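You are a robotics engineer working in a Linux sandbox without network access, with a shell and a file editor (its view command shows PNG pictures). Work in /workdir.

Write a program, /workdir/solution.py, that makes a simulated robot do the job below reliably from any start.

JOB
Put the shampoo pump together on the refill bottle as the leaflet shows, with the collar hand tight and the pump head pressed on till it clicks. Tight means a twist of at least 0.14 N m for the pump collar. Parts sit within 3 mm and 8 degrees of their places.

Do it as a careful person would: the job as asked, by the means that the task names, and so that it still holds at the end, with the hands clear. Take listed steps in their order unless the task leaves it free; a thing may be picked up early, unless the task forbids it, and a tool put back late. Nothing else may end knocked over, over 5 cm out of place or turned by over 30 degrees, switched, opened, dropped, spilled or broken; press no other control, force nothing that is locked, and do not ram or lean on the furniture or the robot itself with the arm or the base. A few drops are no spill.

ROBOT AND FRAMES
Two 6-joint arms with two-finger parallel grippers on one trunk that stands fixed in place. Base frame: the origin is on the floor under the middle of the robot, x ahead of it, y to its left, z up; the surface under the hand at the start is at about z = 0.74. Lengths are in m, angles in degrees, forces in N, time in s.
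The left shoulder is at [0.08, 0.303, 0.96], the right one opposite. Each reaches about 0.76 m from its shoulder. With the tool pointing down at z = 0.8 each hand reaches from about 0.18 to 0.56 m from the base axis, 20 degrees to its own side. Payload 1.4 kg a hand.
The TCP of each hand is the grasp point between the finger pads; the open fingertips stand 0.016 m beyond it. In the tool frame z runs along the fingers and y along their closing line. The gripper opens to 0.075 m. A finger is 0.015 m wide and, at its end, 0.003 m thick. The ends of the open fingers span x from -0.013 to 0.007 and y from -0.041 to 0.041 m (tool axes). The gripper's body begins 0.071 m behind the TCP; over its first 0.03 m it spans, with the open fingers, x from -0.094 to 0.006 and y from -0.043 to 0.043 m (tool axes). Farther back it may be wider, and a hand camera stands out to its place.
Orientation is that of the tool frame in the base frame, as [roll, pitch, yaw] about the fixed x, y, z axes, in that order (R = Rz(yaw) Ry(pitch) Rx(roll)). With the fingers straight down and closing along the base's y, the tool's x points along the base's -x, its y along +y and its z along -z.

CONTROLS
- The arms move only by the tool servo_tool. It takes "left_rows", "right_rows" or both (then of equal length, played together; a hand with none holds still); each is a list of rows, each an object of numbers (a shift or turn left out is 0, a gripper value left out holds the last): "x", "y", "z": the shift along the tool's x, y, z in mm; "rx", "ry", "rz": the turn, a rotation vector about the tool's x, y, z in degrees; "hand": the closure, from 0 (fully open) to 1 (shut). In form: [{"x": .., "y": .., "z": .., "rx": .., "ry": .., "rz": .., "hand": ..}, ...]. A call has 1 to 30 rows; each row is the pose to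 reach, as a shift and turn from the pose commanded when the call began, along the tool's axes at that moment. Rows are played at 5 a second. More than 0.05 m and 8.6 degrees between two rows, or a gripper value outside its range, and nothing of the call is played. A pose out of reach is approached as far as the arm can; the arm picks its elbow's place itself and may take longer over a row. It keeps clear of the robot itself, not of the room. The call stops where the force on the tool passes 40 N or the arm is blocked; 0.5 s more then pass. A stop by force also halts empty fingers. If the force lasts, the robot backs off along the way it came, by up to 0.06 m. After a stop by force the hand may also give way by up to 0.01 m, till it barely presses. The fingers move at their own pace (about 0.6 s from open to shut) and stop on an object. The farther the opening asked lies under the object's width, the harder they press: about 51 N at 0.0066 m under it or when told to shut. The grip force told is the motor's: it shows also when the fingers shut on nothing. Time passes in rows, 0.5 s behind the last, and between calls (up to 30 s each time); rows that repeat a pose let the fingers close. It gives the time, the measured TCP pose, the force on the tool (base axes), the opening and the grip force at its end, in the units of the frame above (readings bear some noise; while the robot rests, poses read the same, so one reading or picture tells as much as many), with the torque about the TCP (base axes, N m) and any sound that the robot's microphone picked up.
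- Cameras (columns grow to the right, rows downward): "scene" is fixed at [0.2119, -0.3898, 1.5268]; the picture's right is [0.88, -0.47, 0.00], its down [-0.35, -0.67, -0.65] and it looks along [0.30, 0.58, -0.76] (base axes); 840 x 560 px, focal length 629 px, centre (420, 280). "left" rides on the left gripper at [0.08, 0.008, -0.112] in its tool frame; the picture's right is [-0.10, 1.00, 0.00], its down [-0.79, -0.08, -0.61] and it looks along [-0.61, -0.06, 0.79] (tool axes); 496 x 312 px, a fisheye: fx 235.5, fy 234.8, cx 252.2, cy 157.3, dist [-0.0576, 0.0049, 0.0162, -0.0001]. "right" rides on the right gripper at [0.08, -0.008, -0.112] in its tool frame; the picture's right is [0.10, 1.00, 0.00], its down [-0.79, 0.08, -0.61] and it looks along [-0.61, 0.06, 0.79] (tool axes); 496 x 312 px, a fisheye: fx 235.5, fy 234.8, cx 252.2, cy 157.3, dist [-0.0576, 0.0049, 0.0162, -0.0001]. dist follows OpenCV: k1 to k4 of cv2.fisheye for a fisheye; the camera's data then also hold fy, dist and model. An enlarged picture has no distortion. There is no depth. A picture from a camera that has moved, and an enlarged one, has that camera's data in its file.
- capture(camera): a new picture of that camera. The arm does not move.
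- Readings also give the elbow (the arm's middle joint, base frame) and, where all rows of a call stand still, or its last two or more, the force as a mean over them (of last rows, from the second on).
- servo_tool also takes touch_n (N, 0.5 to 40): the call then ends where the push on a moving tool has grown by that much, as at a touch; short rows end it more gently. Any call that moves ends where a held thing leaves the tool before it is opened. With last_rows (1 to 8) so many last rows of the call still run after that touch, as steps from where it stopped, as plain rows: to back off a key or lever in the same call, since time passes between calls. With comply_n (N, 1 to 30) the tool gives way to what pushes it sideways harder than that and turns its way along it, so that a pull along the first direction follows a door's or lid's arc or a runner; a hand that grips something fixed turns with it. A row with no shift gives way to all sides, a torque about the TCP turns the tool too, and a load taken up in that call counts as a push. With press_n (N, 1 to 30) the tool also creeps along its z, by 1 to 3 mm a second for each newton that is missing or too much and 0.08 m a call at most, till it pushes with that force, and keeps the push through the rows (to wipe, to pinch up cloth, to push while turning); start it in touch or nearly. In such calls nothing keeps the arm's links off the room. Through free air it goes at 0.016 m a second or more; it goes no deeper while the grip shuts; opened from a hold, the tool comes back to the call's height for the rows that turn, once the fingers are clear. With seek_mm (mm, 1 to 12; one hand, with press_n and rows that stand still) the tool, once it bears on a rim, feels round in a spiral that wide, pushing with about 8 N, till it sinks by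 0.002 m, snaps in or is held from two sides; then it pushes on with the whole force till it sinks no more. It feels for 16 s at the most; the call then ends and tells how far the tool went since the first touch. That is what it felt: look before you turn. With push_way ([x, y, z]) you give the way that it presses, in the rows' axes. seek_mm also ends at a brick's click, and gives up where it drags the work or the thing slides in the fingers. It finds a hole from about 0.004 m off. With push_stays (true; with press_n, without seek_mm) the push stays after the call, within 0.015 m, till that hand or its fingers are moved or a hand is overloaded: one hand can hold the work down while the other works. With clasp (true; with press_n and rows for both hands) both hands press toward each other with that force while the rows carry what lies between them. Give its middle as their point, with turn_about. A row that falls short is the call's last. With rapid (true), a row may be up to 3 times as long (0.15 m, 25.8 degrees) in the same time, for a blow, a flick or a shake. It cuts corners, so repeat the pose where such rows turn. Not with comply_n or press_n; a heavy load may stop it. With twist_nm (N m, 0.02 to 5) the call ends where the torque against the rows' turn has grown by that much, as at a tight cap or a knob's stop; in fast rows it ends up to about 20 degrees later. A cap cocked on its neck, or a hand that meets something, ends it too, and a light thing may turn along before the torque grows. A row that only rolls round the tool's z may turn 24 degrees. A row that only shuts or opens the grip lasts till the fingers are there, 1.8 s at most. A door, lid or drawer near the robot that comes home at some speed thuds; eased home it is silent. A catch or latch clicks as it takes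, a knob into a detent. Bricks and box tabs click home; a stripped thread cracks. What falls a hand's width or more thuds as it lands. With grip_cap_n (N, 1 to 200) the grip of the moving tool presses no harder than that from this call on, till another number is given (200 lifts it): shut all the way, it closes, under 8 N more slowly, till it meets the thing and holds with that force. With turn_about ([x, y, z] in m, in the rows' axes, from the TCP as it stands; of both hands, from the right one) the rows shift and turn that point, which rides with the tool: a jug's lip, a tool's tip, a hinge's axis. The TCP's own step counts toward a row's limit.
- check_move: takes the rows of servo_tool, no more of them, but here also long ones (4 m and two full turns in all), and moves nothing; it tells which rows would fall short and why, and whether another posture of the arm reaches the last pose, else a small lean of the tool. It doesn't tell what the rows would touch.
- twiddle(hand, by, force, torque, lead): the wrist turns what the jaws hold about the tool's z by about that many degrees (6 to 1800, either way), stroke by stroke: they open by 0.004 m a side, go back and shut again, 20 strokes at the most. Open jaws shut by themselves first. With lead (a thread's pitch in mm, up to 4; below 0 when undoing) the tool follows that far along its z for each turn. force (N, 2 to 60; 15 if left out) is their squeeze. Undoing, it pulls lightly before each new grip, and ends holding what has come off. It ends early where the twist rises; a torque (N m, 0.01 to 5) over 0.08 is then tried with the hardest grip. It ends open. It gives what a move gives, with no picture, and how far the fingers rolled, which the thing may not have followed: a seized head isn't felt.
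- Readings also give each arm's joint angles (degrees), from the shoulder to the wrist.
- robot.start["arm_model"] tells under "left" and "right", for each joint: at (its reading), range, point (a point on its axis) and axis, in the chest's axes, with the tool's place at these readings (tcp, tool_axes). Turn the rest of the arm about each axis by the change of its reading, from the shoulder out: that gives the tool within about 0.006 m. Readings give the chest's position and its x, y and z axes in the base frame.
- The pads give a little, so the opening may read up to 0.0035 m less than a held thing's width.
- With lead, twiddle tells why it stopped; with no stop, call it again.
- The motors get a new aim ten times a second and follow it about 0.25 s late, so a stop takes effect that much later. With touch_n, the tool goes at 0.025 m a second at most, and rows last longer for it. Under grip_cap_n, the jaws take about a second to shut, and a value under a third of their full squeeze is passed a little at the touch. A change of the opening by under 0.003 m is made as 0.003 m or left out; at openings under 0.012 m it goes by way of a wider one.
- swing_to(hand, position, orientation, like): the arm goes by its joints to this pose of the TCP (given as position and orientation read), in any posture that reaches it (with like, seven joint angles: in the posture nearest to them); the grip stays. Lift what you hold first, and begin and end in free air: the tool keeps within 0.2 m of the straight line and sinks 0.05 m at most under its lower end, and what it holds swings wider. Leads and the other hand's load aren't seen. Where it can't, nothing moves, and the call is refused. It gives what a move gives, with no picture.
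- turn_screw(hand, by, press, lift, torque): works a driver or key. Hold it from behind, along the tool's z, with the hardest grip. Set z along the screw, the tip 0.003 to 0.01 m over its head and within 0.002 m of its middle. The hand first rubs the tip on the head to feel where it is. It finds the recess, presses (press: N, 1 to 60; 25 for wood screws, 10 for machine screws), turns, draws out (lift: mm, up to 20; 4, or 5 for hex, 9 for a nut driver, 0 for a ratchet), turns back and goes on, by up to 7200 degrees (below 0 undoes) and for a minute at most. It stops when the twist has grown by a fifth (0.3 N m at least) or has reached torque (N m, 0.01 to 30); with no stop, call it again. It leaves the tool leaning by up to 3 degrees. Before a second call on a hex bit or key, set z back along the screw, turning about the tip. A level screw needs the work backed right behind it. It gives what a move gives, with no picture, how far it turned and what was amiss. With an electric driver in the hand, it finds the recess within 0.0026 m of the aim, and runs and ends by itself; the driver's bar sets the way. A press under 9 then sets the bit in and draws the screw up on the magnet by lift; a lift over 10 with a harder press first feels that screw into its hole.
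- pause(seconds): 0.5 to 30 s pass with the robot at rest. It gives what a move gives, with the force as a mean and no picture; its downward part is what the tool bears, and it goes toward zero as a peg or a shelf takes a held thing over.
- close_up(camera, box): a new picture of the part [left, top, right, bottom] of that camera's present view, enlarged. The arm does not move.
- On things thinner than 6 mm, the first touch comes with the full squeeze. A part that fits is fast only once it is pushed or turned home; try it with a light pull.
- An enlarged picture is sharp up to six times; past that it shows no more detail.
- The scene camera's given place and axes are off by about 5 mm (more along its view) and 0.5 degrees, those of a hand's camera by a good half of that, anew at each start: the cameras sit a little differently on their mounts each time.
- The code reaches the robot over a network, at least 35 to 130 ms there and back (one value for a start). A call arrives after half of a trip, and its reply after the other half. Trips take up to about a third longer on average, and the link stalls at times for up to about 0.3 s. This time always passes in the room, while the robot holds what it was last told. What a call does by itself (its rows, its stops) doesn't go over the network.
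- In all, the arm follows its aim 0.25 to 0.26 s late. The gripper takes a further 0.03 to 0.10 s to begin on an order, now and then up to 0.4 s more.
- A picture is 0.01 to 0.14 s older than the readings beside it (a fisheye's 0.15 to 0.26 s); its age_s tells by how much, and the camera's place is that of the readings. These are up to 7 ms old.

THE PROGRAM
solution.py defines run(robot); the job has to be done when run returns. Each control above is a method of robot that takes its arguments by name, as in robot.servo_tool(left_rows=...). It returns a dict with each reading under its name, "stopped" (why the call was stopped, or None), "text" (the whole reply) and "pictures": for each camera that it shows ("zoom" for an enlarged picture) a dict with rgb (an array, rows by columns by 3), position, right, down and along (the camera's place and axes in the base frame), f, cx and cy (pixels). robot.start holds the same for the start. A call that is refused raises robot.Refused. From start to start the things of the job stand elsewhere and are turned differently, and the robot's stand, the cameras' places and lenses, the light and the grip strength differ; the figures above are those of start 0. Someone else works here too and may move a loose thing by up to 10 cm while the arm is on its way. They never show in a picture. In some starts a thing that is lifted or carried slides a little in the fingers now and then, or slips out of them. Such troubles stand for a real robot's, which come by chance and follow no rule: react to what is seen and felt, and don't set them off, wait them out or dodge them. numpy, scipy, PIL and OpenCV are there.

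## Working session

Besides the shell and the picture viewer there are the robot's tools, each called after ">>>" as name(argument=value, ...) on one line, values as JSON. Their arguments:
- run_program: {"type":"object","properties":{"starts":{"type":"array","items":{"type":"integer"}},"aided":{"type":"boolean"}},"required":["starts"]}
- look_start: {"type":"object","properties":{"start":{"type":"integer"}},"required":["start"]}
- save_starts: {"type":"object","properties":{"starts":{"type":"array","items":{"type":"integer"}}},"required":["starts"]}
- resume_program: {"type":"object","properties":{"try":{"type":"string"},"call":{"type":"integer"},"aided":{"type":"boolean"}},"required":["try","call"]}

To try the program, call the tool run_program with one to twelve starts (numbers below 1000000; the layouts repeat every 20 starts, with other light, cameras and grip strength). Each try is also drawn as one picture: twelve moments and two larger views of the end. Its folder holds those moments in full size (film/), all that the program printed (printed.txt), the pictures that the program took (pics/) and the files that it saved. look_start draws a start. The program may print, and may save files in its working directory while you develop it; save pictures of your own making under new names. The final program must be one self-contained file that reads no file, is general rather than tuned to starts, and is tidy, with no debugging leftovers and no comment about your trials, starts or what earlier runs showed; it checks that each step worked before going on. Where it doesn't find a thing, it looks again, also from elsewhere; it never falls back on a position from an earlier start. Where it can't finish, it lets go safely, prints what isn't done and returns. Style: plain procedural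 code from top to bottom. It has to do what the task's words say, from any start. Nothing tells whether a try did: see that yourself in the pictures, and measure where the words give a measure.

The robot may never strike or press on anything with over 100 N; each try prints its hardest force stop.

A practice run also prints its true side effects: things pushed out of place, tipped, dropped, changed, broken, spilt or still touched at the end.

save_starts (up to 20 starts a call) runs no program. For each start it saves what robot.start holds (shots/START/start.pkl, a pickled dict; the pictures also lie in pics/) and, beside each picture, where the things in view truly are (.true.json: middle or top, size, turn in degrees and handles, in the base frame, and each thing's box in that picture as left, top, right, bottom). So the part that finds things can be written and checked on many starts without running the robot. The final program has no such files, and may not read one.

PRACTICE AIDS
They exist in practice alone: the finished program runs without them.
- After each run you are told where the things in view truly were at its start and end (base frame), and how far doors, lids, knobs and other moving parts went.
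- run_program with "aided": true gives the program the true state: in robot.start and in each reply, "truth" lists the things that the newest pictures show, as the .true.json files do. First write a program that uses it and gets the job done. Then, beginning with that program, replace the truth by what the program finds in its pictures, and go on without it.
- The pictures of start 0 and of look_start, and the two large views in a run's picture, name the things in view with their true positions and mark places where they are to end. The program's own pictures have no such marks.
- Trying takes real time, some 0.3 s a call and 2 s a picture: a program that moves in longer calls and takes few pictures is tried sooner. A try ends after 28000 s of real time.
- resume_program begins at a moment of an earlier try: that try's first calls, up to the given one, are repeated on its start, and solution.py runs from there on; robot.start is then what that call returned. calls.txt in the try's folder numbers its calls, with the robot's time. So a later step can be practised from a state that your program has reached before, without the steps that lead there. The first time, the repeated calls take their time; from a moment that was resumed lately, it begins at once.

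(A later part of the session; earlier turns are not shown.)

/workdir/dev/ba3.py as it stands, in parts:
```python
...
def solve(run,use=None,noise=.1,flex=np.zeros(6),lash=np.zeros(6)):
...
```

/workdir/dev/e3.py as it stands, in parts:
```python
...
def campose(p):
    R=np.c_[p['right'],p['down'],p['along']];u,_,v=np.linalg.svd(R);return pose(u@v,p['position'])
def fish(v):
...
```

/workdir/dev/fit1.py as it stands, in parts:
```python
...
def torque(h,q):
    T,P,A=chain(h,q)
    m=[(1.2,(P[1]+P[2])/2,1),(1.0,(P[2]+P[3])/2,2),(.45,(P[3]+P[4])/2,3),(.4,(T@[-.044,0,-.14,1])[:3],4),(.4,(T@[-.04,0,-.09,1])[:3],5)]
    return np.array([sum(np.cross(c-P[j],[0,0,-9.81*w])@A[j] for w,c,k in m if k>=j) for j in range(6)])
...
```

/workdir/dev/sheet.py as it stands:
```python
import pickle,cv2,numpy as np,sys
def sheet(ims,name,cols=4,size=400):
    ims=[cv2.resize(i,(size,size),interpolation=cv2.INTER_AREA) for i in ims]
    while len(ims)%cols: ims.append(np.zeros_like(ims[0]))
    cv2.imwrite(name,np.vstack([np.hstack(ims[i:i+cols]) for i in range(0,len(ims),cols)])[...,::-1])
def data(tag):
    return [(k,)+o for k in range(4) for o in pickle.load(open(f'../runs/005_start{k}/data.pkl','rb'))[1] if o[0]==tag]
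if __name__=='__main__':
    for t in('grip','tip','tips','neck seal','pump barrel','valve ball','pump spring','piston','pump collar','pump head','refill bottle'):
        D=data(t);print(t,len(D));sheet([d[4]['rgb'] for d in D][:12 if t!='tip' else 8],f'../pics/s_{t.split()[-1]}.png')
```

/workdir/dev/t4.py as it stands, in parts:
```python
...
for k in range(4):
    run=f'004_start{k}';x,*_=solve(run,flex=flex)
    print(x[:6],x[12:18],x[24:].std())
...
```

View /workdir/pics/v.png

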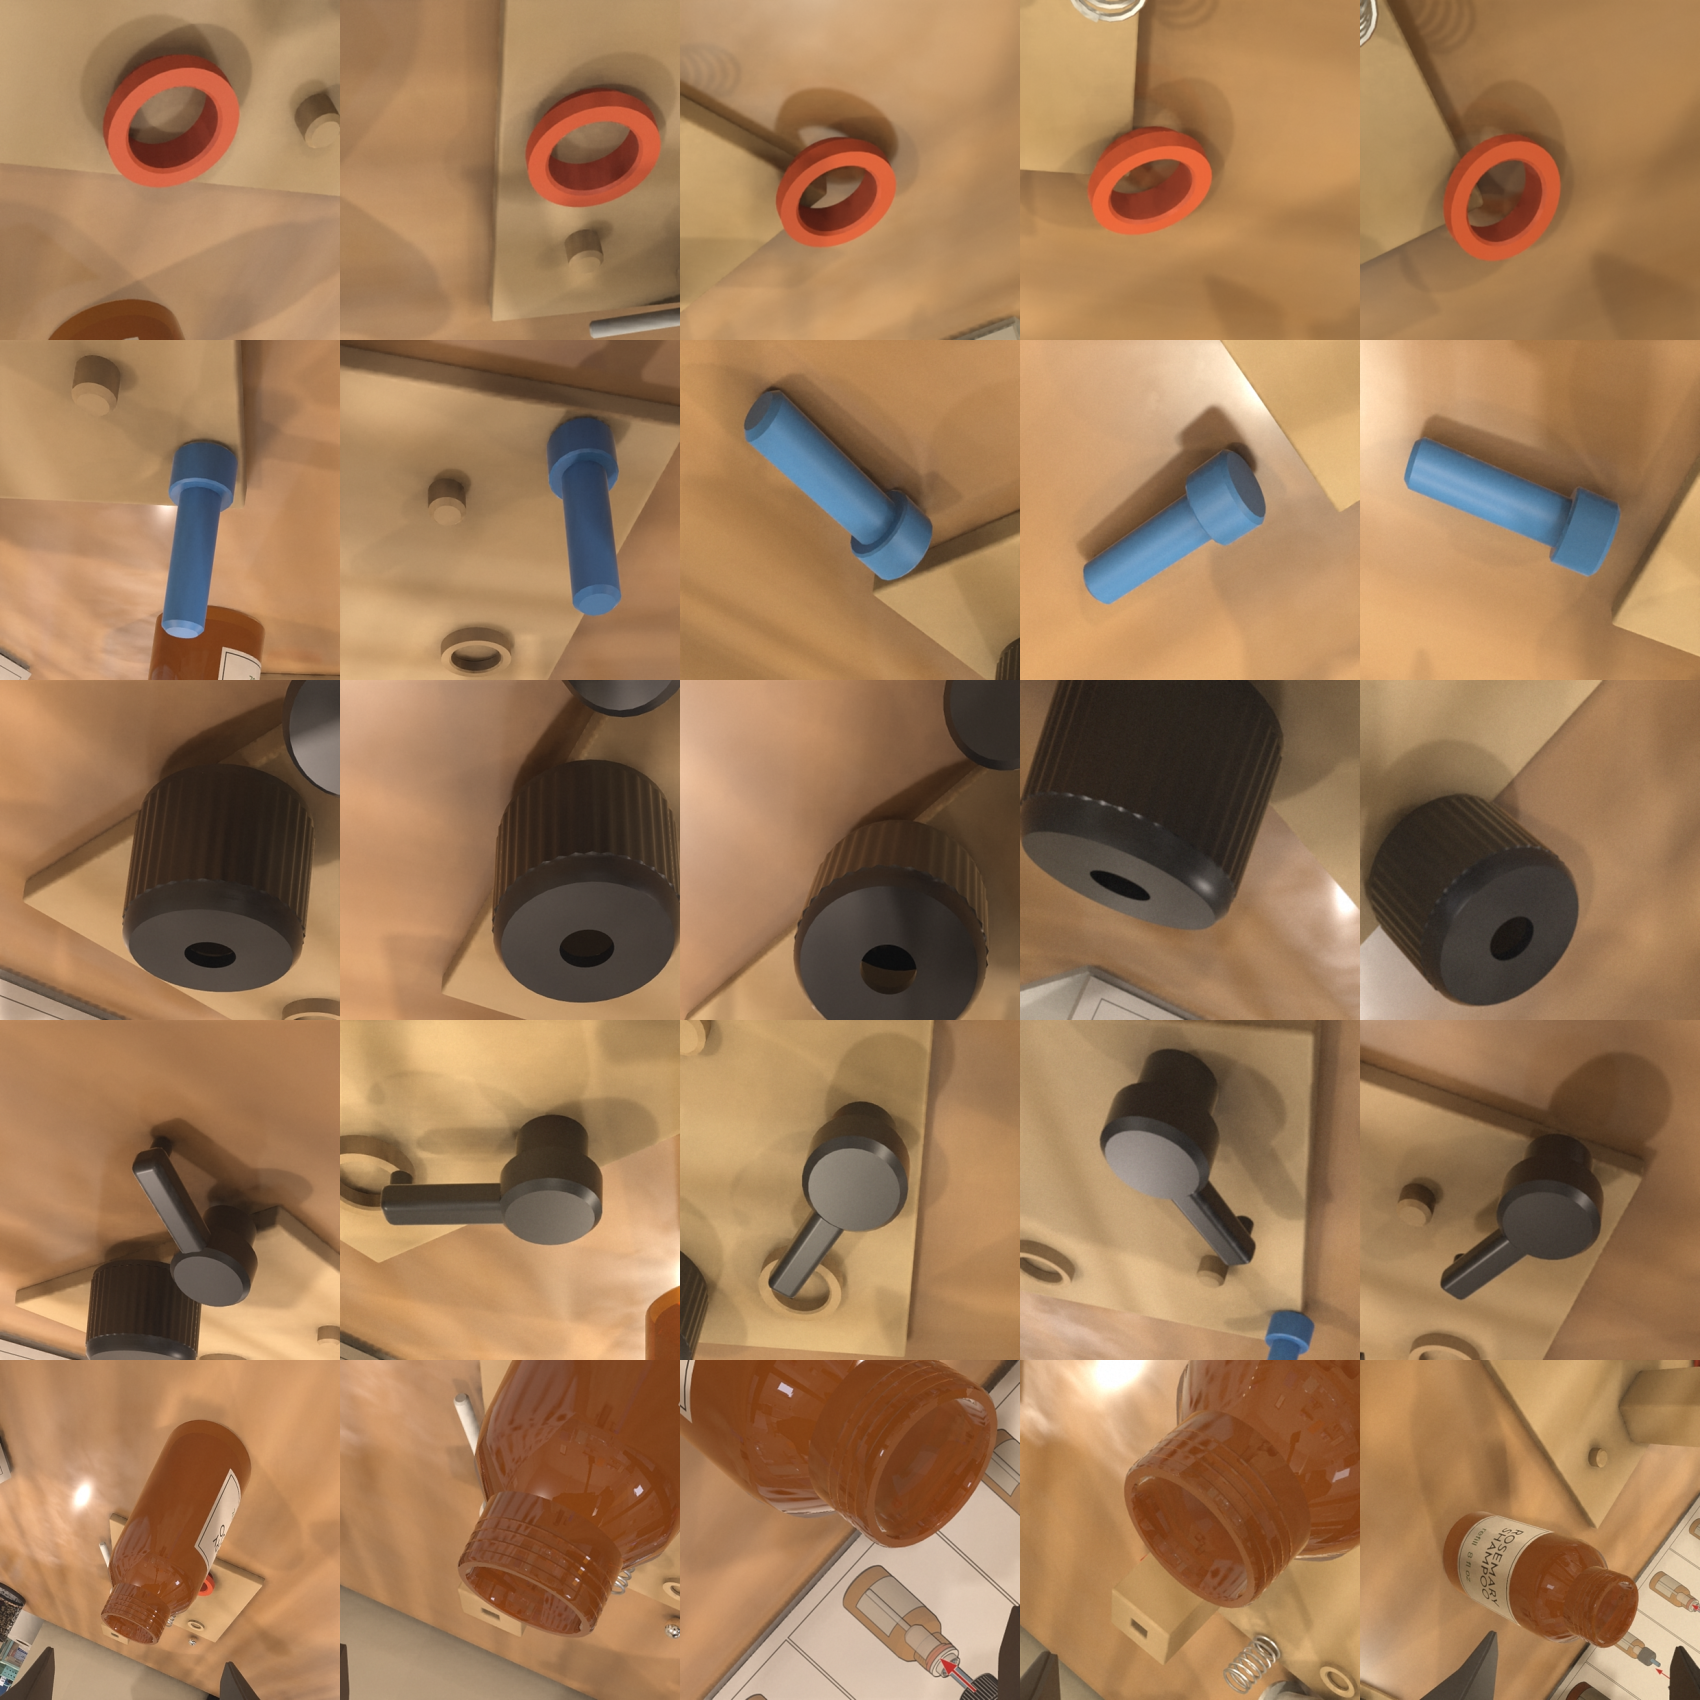

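```bash
mkdir -p /workdir/src; cd /workdir/src; cat > a_base.py <<'E'
"""Assemble the shampoo pump on its refill bottle. Lengths are in mm, angles in degrees."""
import itertools

import cv2
import numpy as np
from scipy.spatial.transform import Rotation

RAD = np.pi / 180
UP = np.array([0.0, 0.0, 1.0])
TABLE = 740.0


# ---------------------------------------------------------------- poses

def rot(vector):
    return Rotation.from_rotvec(np.asarray(vector, float) * RAD).as_matrix()


def rotvec(R):
    return Rotation.from_matrix(R[..., :3, :3]).as_rotvec() / RAD


def pose(R=np.eye(3), p=(0, 0, 0)):
    T = np.eye(4)
    T[:3, :3], T[:3, 3] = R[:3, :3], p
    return T


def shift(x=0.0, y=0.0, z=0.0):
    return pose(p=(x, y, z))


def turn(axis, angle):
    i, j = (axis + 1) % 3, (axis + 2) % 3
    T = np.eye(4)
    T[i, i] = T[j, j] = np.cos(angle * RAD)
    T[j, i] = np.sin(angle * RAD)
    T[i, j] = -T[j, i]
    return T


def rx(angle):
    return turn(0, angle)


def ry(angle):
    return turn(1, angle)


def rz(angle):
    return turn(2, angle)


def inv(T):
    return pose(T[:3, :3].T, -T[:3, :3].T @ T[:3, 3])


def at(T, points):
    return np.asarray(points, float) @ T[:3, :3].T + T[:3, 3]


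def norm(v):
    return np.sqrt(np.einsum("...i,...i", v, v))


def unit(v):
    v = np.asarray(v, float)
    return v / np.maximum(norm(v), 1e-9)[..., None]


def angle_between(a, b):
    return np.degrees(np.arccos(np.clip(unit(a) @ unit(b), -1, 1)))


def tipping(a, b):
    """The shortest rotation that takes direction a to direction b."""
    return rot(unit(np.cross(a, b) + [1e-9, 0, 0]) * angle_between(a, b))


def nudged(T, step):
    """T shifted by step[:3] and turned about its own origin by step[3:], in base axes."""
    return pose(rot(step[3:]) @ T[:3, :3], T[:3, 3] + step[:3])


def gap(A, B):
    """The step that nudges A onto B."""
    return np.r_[B[:3, 3] - A[:3, 3], rotvec(B[:3, :3] @ A[:3, :3].T)]


def heading(v):
    return np.degrees(np.arctan2(v[1], v[0]))


def wrap(angle):
    return (angle + 180) % 360 - 180


# ---------------------------------------------------------------- arms

SIDE = {"left": 1, "right": -1}
OTHER = {"left": "right", "right": "left"}
LOW = np.array([-148.0, -88, 2, -88, 2, -118])
HIGH = np.array([173.0, 118, 175, 88, 178, 118])
SHOULDER, UPPER_ARM, FOREARM, ELBOW_BEND, WRIST = 20.0, 264.0, 252.3, 13.76, 74.0
PALM = np.array([44.0, 0, 166.3])
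FLEX = np.array([0, 0.04, 0.15, 0.25, 0.55, 0])  # degrees of give per N m of weight


def chain(hand, q):
    """The tool pose at the joint angles q, with a point on each joint and its axis."""
    s = SIDE[hand]
    j1 = shift(60, 300 * s, 960) @ rz(-s * q[0])
    j2 = j1 @ shift(SHOULDER) @ ry(q[1])
    j3 = j2 @ shift(z=UPPER_ARM) @ ry(q[2] - ELBOW_BEND)
    j4 = j3 @ shift(z=FOREARM) @ ry(q[3] + ELBOW_BEND)
    j5 = j4 @ shift(z=WRIST) @ rx(-s * (q[4] - 90))
    j6 = j5 @ rz(-s * q[5])
    points = np.array([j[:3, 3] for j in (j1, j2, j3, j4, j5, j6)])
    axes = np.array([-s * UP, j2[:3, 1], j2[:3, 1], j2[:3, 1], -s * j5[:3, 0], -s * j6[:3, 2]])
    return j6 @ shift(*PALM), points, axes


def forward(hand, q):
    return chain(hand, q)[0]


def inverse(hand, T):
    """Joint angles for the tool pose T, or None where it is out of reach."""
    s = SIDE[hand]
    w = at(T, -PALM) - [60, 300 * s, 960]
    swing = heading(w)
    z = rz(-swing)[:3, :3] @ T[:3, 2]
    pitch = np.degrees(np.arctan2(z[0], z[2])) % 360
    lean = np.degrees(np.arcsin(np.clip(z[1], -1, 1)))
    out = np.hypot(w[0], w[1]) - SHOULDER - WRIST * np.sin(pitch * RAD)
    up = w[2] - WRIST * np.cos(pitch * RAD)
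    c = (out ** 2 + up ** 2 - UPPER_ARM ** 2 - FOREARM ** 2) / (2 * UPPER_ARM * FOREARM)
    if abs(c) > 1:
        return None
    elbow = np.arccos(c)
    q2 = np.degrees(np.arctan2(out, up) - np.arctan2(FOREARM * np.sin(elbow), UPPER_ARM + FOREARM * c))
    q3 = np.degrees(elbow) + ELBOW_BEND
    roll = heading((rz(swing) @ ry(pitch) @ rx(-lean))[:3, :3].T @ T[:3, 0])
    return np.array([-s * swing, q2, q3, pitch - q2 - q3, 90 + s * lean, -s * roll])


def sag(hand, q):
    """How far the arm's own weight bends each joint past its motor."""
    T, points, axes = chain(hand, q)
    centres = np.vstack([(points[1:4] + points[2:5]) / 2, at(T, [[-44, 0, -140], [-40, 0, -90]])])
    weights = np.array([11.8, 9.8, 4.4, 3.9, 3.9]) * np.triu(np.ones((6, 5)), -1)
    lever = (weights @ centres - weights.sum(1)[:, None] * points) / 1000
    return FLEX * (lever[:, 0] * axes[:, 1] - lever[:, 1] * axes[:, 0])


def read_pose(reply, hand):
    R = Rotation.from_euler("xyz", reply[hand + "_orientation"], degrees=True).as_matrix()
    return pose(R, np.array(reply[hand + "_position"]) * 1000)


def read_joints(reply, hand):
    return np.delete(np.array(reply[hand + "_joint angles"], float), 2)

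E
cat > c_shape.py <<'E'

# ---------------------------------------------------------------- shapes

CELL = 0.25


def solid(profile=(), boxes=(), spacing=2.0):
    """A body made of a closed (radius, height) profile turned about z and of boxes (low, high corner).

    Its edges are listed as rows of point, tangent and the normals of the two faces that meet there.
    """
    body = {"profile": np.array(profile, float).reshape(-1, 2), "boxes": np.array(boxes, float).reshape(-1, 2, 3),
            "spacing": spacing}
    edges, ring = [], body["profile"]
    if len(ring):
        body["normals"] = normals = unit(np.roll(ring, -1, 0) - ring)[:, ::-1] * [1, -1]
        for (r, z), before, after in zip(ring, np.roll(normals, 1, 0), normals):
            a = np.linspace(0, 2 * np.pi, int(2 * np.pi * r / spacing), endpoint=False)
            out = np.c_[np.cos(a), np.sin(a), 0 * a]
            edges.append(np.stack([out * r + UP * z, np.cross(UP, out), out * before[0] + UP * before[1],
                                   out * after[0] + UP * after[1]], 1))
        body["field"] = profile_field(ring)
    axes = np.eye(3)
    for box, i, a, b in itertools.product(body["boxes"], range(3), (0, 1), (0, 1)):
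        j, k = (i + 1) % 3, (i + 2) % 3
        for t in np.arange(box[0, i] + spacing / 2, box[1, i], spacing):
            point = t * axes[i] + box[a, j] * axes[j] + box[b, k] * axes[k]
            edges.append([[point, axes[i], (2 * a - 1) * axes[j], (2 * b - 1) * axes[k]]])
    edges = np.concatenate(edges)
    body["edges"] = edges[distance(body, edges[:, 0] + 0.4 * (edges[:, 2] + edges[:, 3])) > 0.1]
    body["middle"] = (edges[:, 0].min(0) + edges[:, 0].max(0)) / 2
    body["radius"] = norm(edges[:, 0] - body["middle"]).max()
    return body


def profile_field(ring):
    """Signed distances to a profile on a grid that reaches 5 mm beyond it."""
    r, z = np.meshgrid(np.arange(0, ring[:, 0].max() + 5, CELL), np.arange(-5, ring[:, 1].max() + 5, CELL))
    grid = np.stack([r, z], -1)
    nearest, inside = np.full(r.shape, np.inf), np.zeros(r.shape, bool)
    for a, b in zip(ring, np.roll(ring, -1, 0)):
        if a[0] or b[0]:
            t = np.clip((grid - a) @ (b - a) / ((b - a) @ (b - a)), 0, 1)
            nearest = np.minimum(nearest, norm(grid - a - t[..., None] * (b - a)))
        if a[1] != b[1]:
            inside ^= ((a[1] > z) != (b[1] > z)) & (r < a[0] + (z - a[1]) * (b[0] - a[0]) / (b[1] - a[1]))
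    return np.where(inside, -nearest, nearest)


def distance(body, points):
    """Signed distance from points in the body's frame to the body."""
    d = np.full(points.shape[:-1], np.inf)
    if "field" in body:
        r, z = np.hypot(points[..., 0], points[..., 1]) / CELL, (points[..., 2] + 5) / CELL
        rows, columns = body["field"].shape
        i, j = np.clip(z, 0, rows - 1), np.minimum(r, columns - 1)
        d = body["field"][(i + 0.5).astype(int), (j + 0.5).astype(int)]
        d = d + 0.9 * CELL * np.hypot(z - i, r - j)
    for low, high in body["boxes"]:
        out = np.maximum(low - points, points - high)
        d = np.minimum(d, norm(np.maximum(out, 0)) + np.minimum(out.max(-1), 0))
    return d


def outline(body, eye):
    """The edges that face an eye in the body's frame: points, tangents, outward ways, and which are contours."""
    point, tangent, first, second = body["edges"].transpose(1, 0, 2)
    sight = unit(eye - point)
    a, b = (sight * first).sum(1), (sight * second).sum(1)
    contour = (a > 0) != (b > 0)
    crease = (np.minimum(a, b) > 0.2) & ((first * second).sum(1) < 0.8)
    keep = contour | crease
    rows = [(point[keep], tangent[keep], (first + second)[keep], contour[keep])]
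    ring, away = body["profile"], np.hypot(eye[0], eye[1])
    for start, end, (out, up) in zip(ring, np.roll(ring, -1, 0), body.get("normals", ())):
        c = (out * start[0] + up * (start[1] - eye[2])) / (out * away + 1e-9)
        count = int(norm(end - start) / body["spacing"] + 0.4)
        if out > 0.05 and abs(c) < 1 and count:
            along = start + (np.arange(count)[:, None] + 0.5) / count * (end - start)
            for side in (-1, 1):
                a = heading(eye) * RAD + side * np.arccos(c)
                frame = np.array([[np.cos(a), np.sin(a), 0], UP])
                rows.append((along @ frame, np.tile([-up, out] @ frame, (count, 1)),
                             np.tile([out, up] @ frame, (count, 1)), np.ones(count, bool)))
    return [np.concatenate(column) for column in zip(*rows)]


def hidden(points, eye, body, T, margin):
    """Which points have the body at T, grown by margin, between them and the eye."""
    points, eye = at(inv(T), points), at(inv(T), eye)
    way, length = unit(eye - points), norm(eye - points)
    nearest = ((body["middle"] - points) * way).sum(1)
    half = (body["radius"] + max(margin, 0)) ** 2 - norm(body["middle"] - points) ** 2 + nearest ** 2
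    half = np.sqrt(np.maximum(half, 0))
    t, end = np.maximum(nearest - half, 0.7), np.minimum(nearest + half, length)
    blocked = np.zeros(len(points), bool)
    live = np.flatnonzero(t < end)
    while len(live):
        d = distance(body, points[live] + t[live, None] * way[live]) - margin
        blocked[live[d < 0]] = True
        t[live] += np.maximum(d, 1.2)
        live = live[(d >= 0) & (t[live] < end[live])]
    return blocked

E
cat > ../dev/geo.py <<'E'
import sys,pickle
for f in('a_base','c_shape'): exec(open(f'/workdir/src/{f}.py').read())
from sheet import sheet
np.set_printoptions(precision=2,suppress=True,linewidth=200)
import os
def cams():
    if os.path.exists('cal005.pkl'): return pickle.load(open('cal005.pkl','rb'))
    import ba3
    X=[ba3.solve(f'004_start{k}',flex=FLEX)[0][:24] for k in range(4)];pickle.dump(X,open('cal005.pkl','wb'));return X
X=cams()
def campose(p):
    R=np.c_[p['right'],p['down'],p['along']];u,_,v=np.linalg.svd(R);return pose(u@v,np.array(p['position'])*1e3)
def load(k):
    truth,out=pickle.load(open(f'../runs/005_start{k}/data.pkl','rb'));V=[]
    for tag,h,r,p in out:
        x=X[k][:12] if h=='left' else X[k][12:];M=inv(read_pose(r,h))@campose(p)
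        tool={}
        for g in SIDE:
            q=read_joints(r,g);tool[g]=forward(g,q+(X[k][:6] if g=='left' else X[k][12:18])+sag(g,q))
        V.append(dict(p,tag=tag,hand=h,tool=tool,r=r,T=tool[h]@M@pose(rot(x[9:12]),x[6:9])))
    return truth,V
def project(v,P):
    p=at(inv(v['T']),P);return p[...,:2]/p[...,2:]*v['f']+[v['cx']-.5,v['cy']-.5]
def plane_view(v,T,xr,yr,s=8):
    x,y=np.meshgrid(np.arange(xr[0],xr[1],1/s),np.arange(yr[1],yr[0],-1/s))
    im=cv2.remap(v['rgb'],project(v,at(T,np.stack([x,y,0*x],-1))).astype(np.float32),None,cv2.INTER_CUBIC)
    im=(255*(im/255.)**.6).astype(np.uint8)
    for a in range(int(np.ceil(xr[0]/10))*10,xr[1],10):
        u=int((a-xr[0])*s);im[::3,u]=(0,255,255);cv2.putText(im,str(a),(u+2,12),0,.4,(255,255,0))
    for a in range(int(np.ceil((yr[0]+1)/10))*10,yr[1],10):
        u=int((yr[1]-a)*s);im[u,::3]=(0,255,255);cv2.putText(im,str(a),(2,u-2),0,.4,(255,255,0))
    return im
E
cd ../dev; cat > t5.py <<'E'
from geo import *
import fit1,kin
q=np.array([10,20,90,50,70,30.]);print(sag('left',q),FLEX*fit1.torque('left',q))
truth,V=load(0);G=[v for v in V if v['tag']=='grip']
out=[]
v=G[0];T=v['tool']['left'];e=at(inv(T),v['T'][:3,3]);print(e)
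out.append(plane_view(v,T@shift(y=np.sign(e[1])*37.5)@rx(90),(-110,40),(-110,30),5))
v=G[4];T=v['tool']['left'];e=at(inv(T),v['T'][:3,3]);print(e)
out.append(plane_view(v,T@shift(x=0)@rz(90)@rx(90),(-75,75),(-110,30),5))
cv2.imwrite('../pics/v.png',np.hstack(out)[...,::-1])
E
python3 t5.py
```

```text
[-0.    0.29  0.7   0.09  0.07 -0.  ] [ 0.    0.29  0.7   0.09  0.07 -0.  ]
[-103.62 -335.1   -52.21]
[-335.08   94.29  -58.82]
```

View /workdir/pics/v.png

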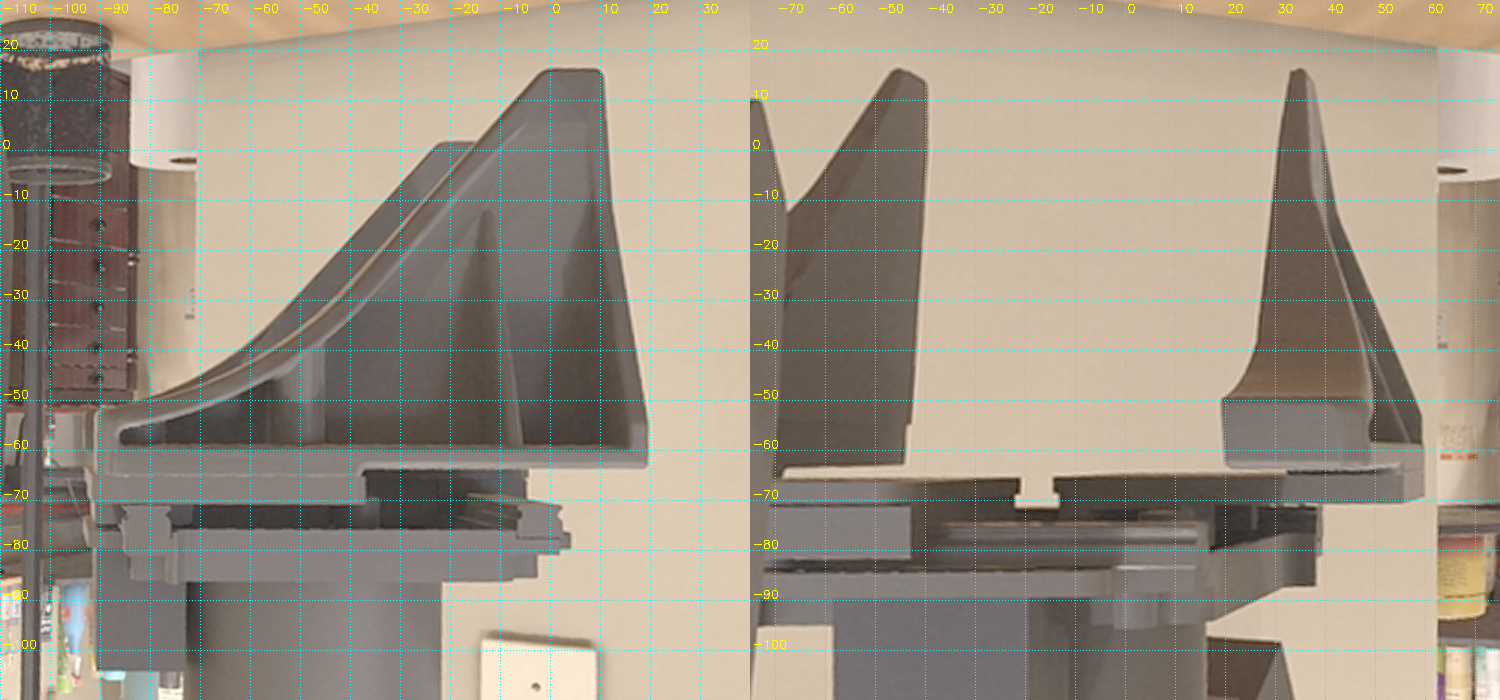

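```bash
cd /workdir/dev; cat > t6.py <<'E'
from geo import *
ims=[]
for k in range(4):
    truth,V=load(k)
    for v in V:
        if v['tag']!='tip': continue
        T=v['tool'][v['hand']];im=(255*(v['rgb']/255.)**.6).astype(np.uint8)
        for s in(-1,1):
            for P in([[-38,37.5,-20],[-19,37.5,0],[-5,37.5,16],[6.5,37.5,16],[7,37.5,0],[8,37.5,-12],[15.5,37.5,-55]],[[-5,40.5,16],[6.5,40.5,16],[7,44,0],[8,47,-12],[15.5,64,-55]]):
                uv=project(v,at(T,np.array(P)*[1,s,1]));cv2.polylines(im,[(uv*16).astype(np.int32)],False,(0,255,0),1,cv2.LINE_AA,4)
        ims.append(im[60:400,80:420])
sheet(ims[:12],'../pics/v.png',4,340)
E
python3 t6.py
```

```text
(no output)
```

View /workdir/pics/v.png

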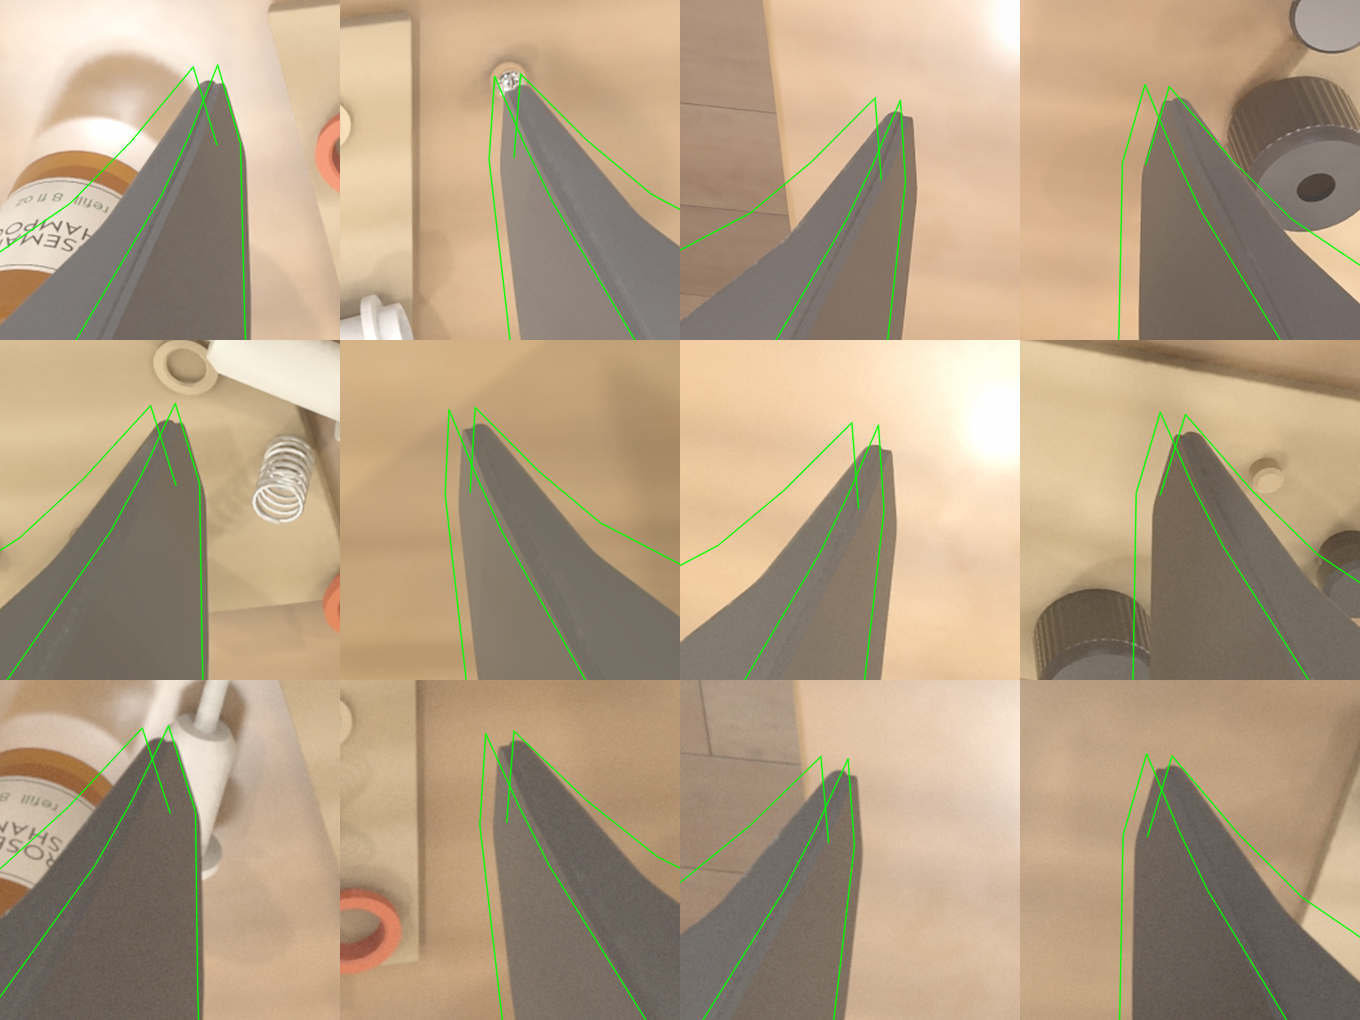

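```bash
cd /workdir; ls; ls src dev; cat src/a_base.py; cat src/c_shape.py
```

```text
dev
pics
runs
shots
solution.py
src
start0
survey.py
dev:
ba.py
ba2.py
ba3.py
ba_004_start0.pkl
ba_004_start1.pkl
ba_004_start2.pkl
ba_004_start3.pkl
cal005.pkl
e1.py
e2.py
e3.py
fit1.py
geo.py
kin.py
mv.py
r3.pkl
sheet.py
t1.py
t2.py
t3.py
t4.py
t5.py
t6.py
tr_004_start0.pkl
tr_004_start1.pkl
tr_004_start2.pkl
tr_004_start3.pkl

src:
a_base.py
c_shape.py
"""Assemble the shampoo pump on its refill bottle. Lengths are in mm, angles in degrees."""
import itertools

import cv2
import numpy as np
from scipy.spatial.transform import Rotation

RAD = np.pi / 180
UP = np.array([0.0, 0.0, 1.0])
TABLE = 740.0


# ---------------------------------------------------------------- poses

def rot(vector):
    return Rotation.from_rotvec(np.asarray(vector, float) * RAD).as_matrix()


def rotvec(R):
    return Rotation.from_matrix(R[..., :3, :3]).as_rotvec() / RAD


def pose(R=np.eye(3), p=(0, 0, 0)):
    T = np.eye(4)
    T[:3, :3], T[:3, 3] = R[:3, :3], p
    return T


def shift(x=0.0, y=0.0, z=0.0):
    return pose(p=(x, y, z))


def turn(axis, angle):
    i, j = (axis + 1) % 3, (axis + 2) % 3
    T = np.eye(4)
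    T[i, i] = T[j, j] = np.cos(angle * RAD)
    T[j, i] = np.sin(angle * RAD)
    T[i, j] = -T[j, i]
    return T


def rx(angle):
    return turn(0, angle)


def ry(angle):
    return turn(1, angle)


def rz(angle):
    return turn(2, angle)


def inv(T):
    return pose(T[:3, :3].T, -T[:3, :3].T @ T[:3, 3])


def at(T, points):
    return np.asarray(points, float) @ T[:3, :3].T + T[:3, 3]


def norm(v):
    return np.sqrt(np.einsum("...i,...i", v, v))


def unit(v):
    v = np.asarray(v, float)
    return v / np.maximum(norm(v), 1e-9)[..., None]


def angle_between(a, b):
    return np.degrees(np.arccos(np.clip(unit(a) @ unit(b), -1, 1)))


def tipping(a, b):
    """The shortest rotation that takes direction a to direction b."""
    return rot(unit(np.cross(a, b) + [1e-9, 0, 0]) * angle_between(a, b))


def nudged(T, step):
    """T shifted by step[:3] and turned about its own origin by step[3:], in base axes."""
    return pose(rot(step[3:]) @ T[:3, :3], T[:3, 3] + step[:3])


def gap(A, B):
    """The step that nudges A onto B."""
    return np.r_[B[:3, 3] - A[:3, 3], rotvec(B[:3, :3] @ A[:3, :3].T)]


def heading(v):
    return np.degrees(np.arctan2(v[1], v[0]))


def wrap(angle):
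    return (angle + 180) % 360 - 180


# ---------------------------------------------------------------- arms

SIDE = {"left": 1, "right": -1}
OTHER = {"left": "right", "right": "left"}
LOW = np.array([-148.0, -88, 2, -88, 2, -118])
HIGH = np.array([173.0, 118, 175, 88, 178, 118])
SHOULDER, UPPER_ARM, FOREARM, ELBOW_BEND, WRIST = 20.0, 264.0, 252.3, 13.76, 74.0
PALM = np.array([44.0, 0, 166.3])
FLEX = np.array([0, 0.04, 0.15, 0.25, 0.55, 0])  # degrees of give per N m of weight


def chain(hand, q):
    """The tool pose at the joint angles q, with a point on each joint and its axis."""
    s = SIDE[hand]
    j1 = shift(60, 300 * s, 960) @ rz(-s * q[0])
    j2 = j1 @ shift(SHOULDER) @ ry(q[1])
    j3 = j2 @ shift(z=UPPER_ARM) @ ry(q[2] - ELBOW_BEND)
    j4 = j3 @ shift(z=FOREARM) @ ry(q[3] + ELBOW_BEND)
    j5 = j4 @ shift(z=WRIST) @ rx(-s * (q[4] - 90))
    j6 = j5 @ rz(-s * q[5])
    points = np.array([j[:3, 3] for j in (j1, j2, j3, j4, j5, j6)])
    axes = np.array([-s * UP, j2[:3, 1], j2[:3, 1], j2[:3, 1], -s * j5[:3, 0], -s * j6[:3, 2]])
    return j6 @ shift(*PALM), points, axes


def forward(hand, q):
    return chain(hand, q)[0]


def inverse(hand, T):
    """Joint angles for the tool pose T, or None where it is out of reach."""
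    s = SIDE[hand]
    w = at(T, -PALM) - [60, 300 * s, 960]
    swing = heading(w)
    z = rz(-swing)[:3, :3] @ T[:3, 2]
    pitch = np.degrees(np.arctan2(z[0], z[2])) % 360
    lean = np.degrees(np.arcsin(np.clip(z[1], -1, 1)))
    out = np.hypot(w[0], w[1]) - SHOULDER - WRIST * np.sin(pitch * RAD)
    up = w[2] - WRIST * np.cos(pitch * RAD)
    c = (out ** 2 + up ** 2 - UPPER_ARM ** 2 - FOREARM ** 2) / (2 * UPPER_ARM * FOREARM)
    if abs(c) > 1:
        return None
    elbow = np.arccos(c)
    q2 = np.degrees(np.arctan2(out, up) - np.arctan2(FOREARM * np.sin(elbow), UPPER_ARM + FOREARM * c))
    q3 = np.degrees(elbow) + ELBOW_BEND
    roll = heading((rz(swing) @ ry(pitch) @ rx(-lean))[:3, :3].T @ T[:3, 0])
    return np.array([-s * swing, q2, q3, pitch - q2 - q3, 90 + s * lean, -s * roll])


def sag(hand, q):
    """How far the arm's own weight bends each joint past its motor."""
    T, points, axes = chain(hand, q)
    centres = np.vstack([(points[1:4] + points[2:5]) / 2, at(T, [[-44, 0, -140], [-40, 0, -90]])])
    weights = np.array([11.8, 9.8, 4.4, 3.9, 3.9]) * np.triu(np.ones((6, 5)), -1)
    lever = (weights @ centres - weights.sum(1)[:, None] * points) / 1000
    return FLEX * (lever[:, 0] * axes[:, 1] - lever[:, 1] * axes[:, 0])


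def read_pose(reply, hand):
    R = Rotation.from_euler("xyz", reply[hand + "_orientation"], degrees=True).as_matrix()
    return pose(R, np.array(reply[hand + "_position"]) * 1000)


def read_joints(reply, hand):
    return np.delete(np.array(reply[hand + "_joint angles"], float), 2)


# ---------------------------------------------------------------- shapes

CELL = 0.25


def solid(profile=(), boxes=(), spacing=2.0):
    """A body made of a closed (radius, height) profile turned about z and of boxes (low, high corner).

    Its edges are listed as rows of point, tangent and the normals of the two faces that meet there.
    """
    body = {"profile": np.array(profile, float).reshape(-1, 2), "boxes": np.array(boxes, float).reshape(-1, 2, 3),
            "spacing": spacing}
    edges, ring = [], body["profile"]
    if len(ring):
        body["normals"] = normals = unit(np.roll(ring, -1, 0) - ring)[:, ::-1] * [1, -1]
        for (r, z), before, after in zip(ring, np.roll(normals, 1, 0), normals):
            a = np.linspace(0, 2 * np.pi, int(2 * np.pi * r / spacing), endpoint=False)
            out = np.c_[np.cos(a), np.sin(a), 0 * a]
            edges.append(np.stack([out * r + UP * z, np.cross(UP, out), out * before[0] + UP * before[1],
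                                   out * after[0] + UP * after[1]], 1))
        body["field"] = profile_field(ring)
    axes = np.eye(3)
    for box, i, a, b in itertools.product(body["boxes"], range(3), (0, 1), (0, 1)):
        j, k = (i + 1) % 3, (i + 2) % 3
        for t in np.arange(box[0, i] + spacing / 2, box[1, i], spacing):
            point = t * axes[i] + box[a, j] * axes[j] + box[b, k] * axes[k]
            edges.append([[point, axes[i], (2 * a - 1) * axes[j], (2 * b - 1) * axes[k]]])
    edges = np.concatenate(edges)
    body["edges"] = edges[distance(body, edges[:, 0] + 0.4 * (edges[:, 2] + edges[:, 3])) > 0.1]
    body["middle"] = (edges[:, 0].min(0) + edges[:, 0].max(0)) / 2
    body["radius"] = norm(edges[:, 0] - body["middle"]).max()
    return body


def profile_field(ring):
    """Signed distances to a profile on a grid that reaches 5 mm beyond it."""
    r, z = np.meshgrid(np.arange(0, ring[:, 0].max() + 5, CELL), np.arange(-5, ring[:, 1].max() + 5, CELL))
    grid = np.stack([r, z], -1)
    nearest, inside = np.full(r.shape, np.inf), np.zeros(r.shape, bool)
    for a, b in zip(ring, np.roll(ring, -1, 0)):
        if a[0] or b[0]:
            t = np.clip((grid - a) @ (b - a) / ((b - a) @ (b - a)), 0, 1)
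            nearest = np.minimum(nearest, norm(grid - a - t[..., None] * (b - a)))
        if a[1] != b[1]:
            inside ^= ((a[1] > z) != (b[1] > z)) & (r < a[0] + (z - a[1]) * (b[0] - a[0]) / (b[1] - a[1]))
    return np.where(inside, -nearest, nearest)


def distance(body, points):
    """Signed distance from points in the body's frame to the body."""
    d = np.full(points.shape[:-1], np.inf)
    if "field" in body:
        r, z = np.hypot(points[..., 0], points[..., 1]) / CELL, (points[..., 2] + 5) / CELL
        rows, columns = body["field"].shape
        i, j = np.clip(z, 0, rows - 1), np.minimum(r, columns - 1)
        d = body["field"][(i + 0.5).astype(int), (j + 0.5).astype(int)]
        d = d + 0.9 * CELL * np.hypot(z - i, r - j)
    for low, high in body["boxes"]:
        out = np.maximum(low - points, points - high)
        d = np.minimum(d, norm(np.maximum(out, 0)) + np.minimum(out.max(-1), 0))
    return d


def outline(body, eye):
    """The edges that face an eye in the body's frame: points, tangents, outward ways, and which are contours."""
    point, tangent, first, second = body["edges"].transpose(1, 0, 2)
    sight = unit(eye - point)
    a, b = (sight * first).sum(1), (sight * second).sum(1)
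    contour = (a > 0) != (b > 0)
    crease = (np.minimum(a, b) > 0.2) & ((first * second).sum(1) < 0.8)
    keep = contour | crease
    rows = [(point[keep], tangent[keep], (first + second)[keep], contour[keep])]
    ring, away = body["profile"], np.hypot(eye[0], eye[1])
    for start, end, (out, up) in zip(ring, np.roll(ring, -1, 0), body.get("normals", ())):
        c = (out * start[0] + up * (start[1] - eye[2])) / (out * away + 1e-9)
        count = int(norm(end - start) / body["spacing"] + 0.4)
        if out > 0.05 and abs(c) < 1 and count:
            along = start + (np.arange(count)[:, None] + 0.5) / count * (end - start)
            for side in (-1, 1):
                a = heading(eye) * RAD + side * np.arccos(c)
                frame = np.array([[np.cos(a), np.sin(a), 0], UP])
                rows.append((along @ frame, np.tile([-up, out] @ frame, (count, 1)),
                             np.tile([out, up] @ frame, (count, 1)), np.ones(count, bool)))
    return [np.concatenate(column) for column in zip(*rows)]


def hidden(points, eye, body, T, margin):
    """Which points have the body at T, grown by margin, between them and the eye."""
    points, eye = at(inv(T), points), at(inv(T), eye)
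    way, length = unit(eye - points), norm(eye - points)
    nearest = ((body["middle"] - points) * way).sum(1)
    half = (body["radius"] + max(margin, 0)) ** 2 - norm(body["middle"] - points) ** 2 + nearest ** 2
    half = np.sqrt(np.maximum(half, 0))
    t, end = np.maximum(nearest - half, 0.7), np.minimum(nearest + half, length)
    blocked = np.zeros(len(points), bool)
    live = np.flatnonzero(t < end)
    while len(live):
        d = distance(body, points[live] + t[live, None] * way[live]) - margin
        blocked[live[d < 0]] = True
        t[live] += np.maximum(d, 1.2)
        live = live[(d >= 0) & (t[live] < end[live])]
    return blocked
```

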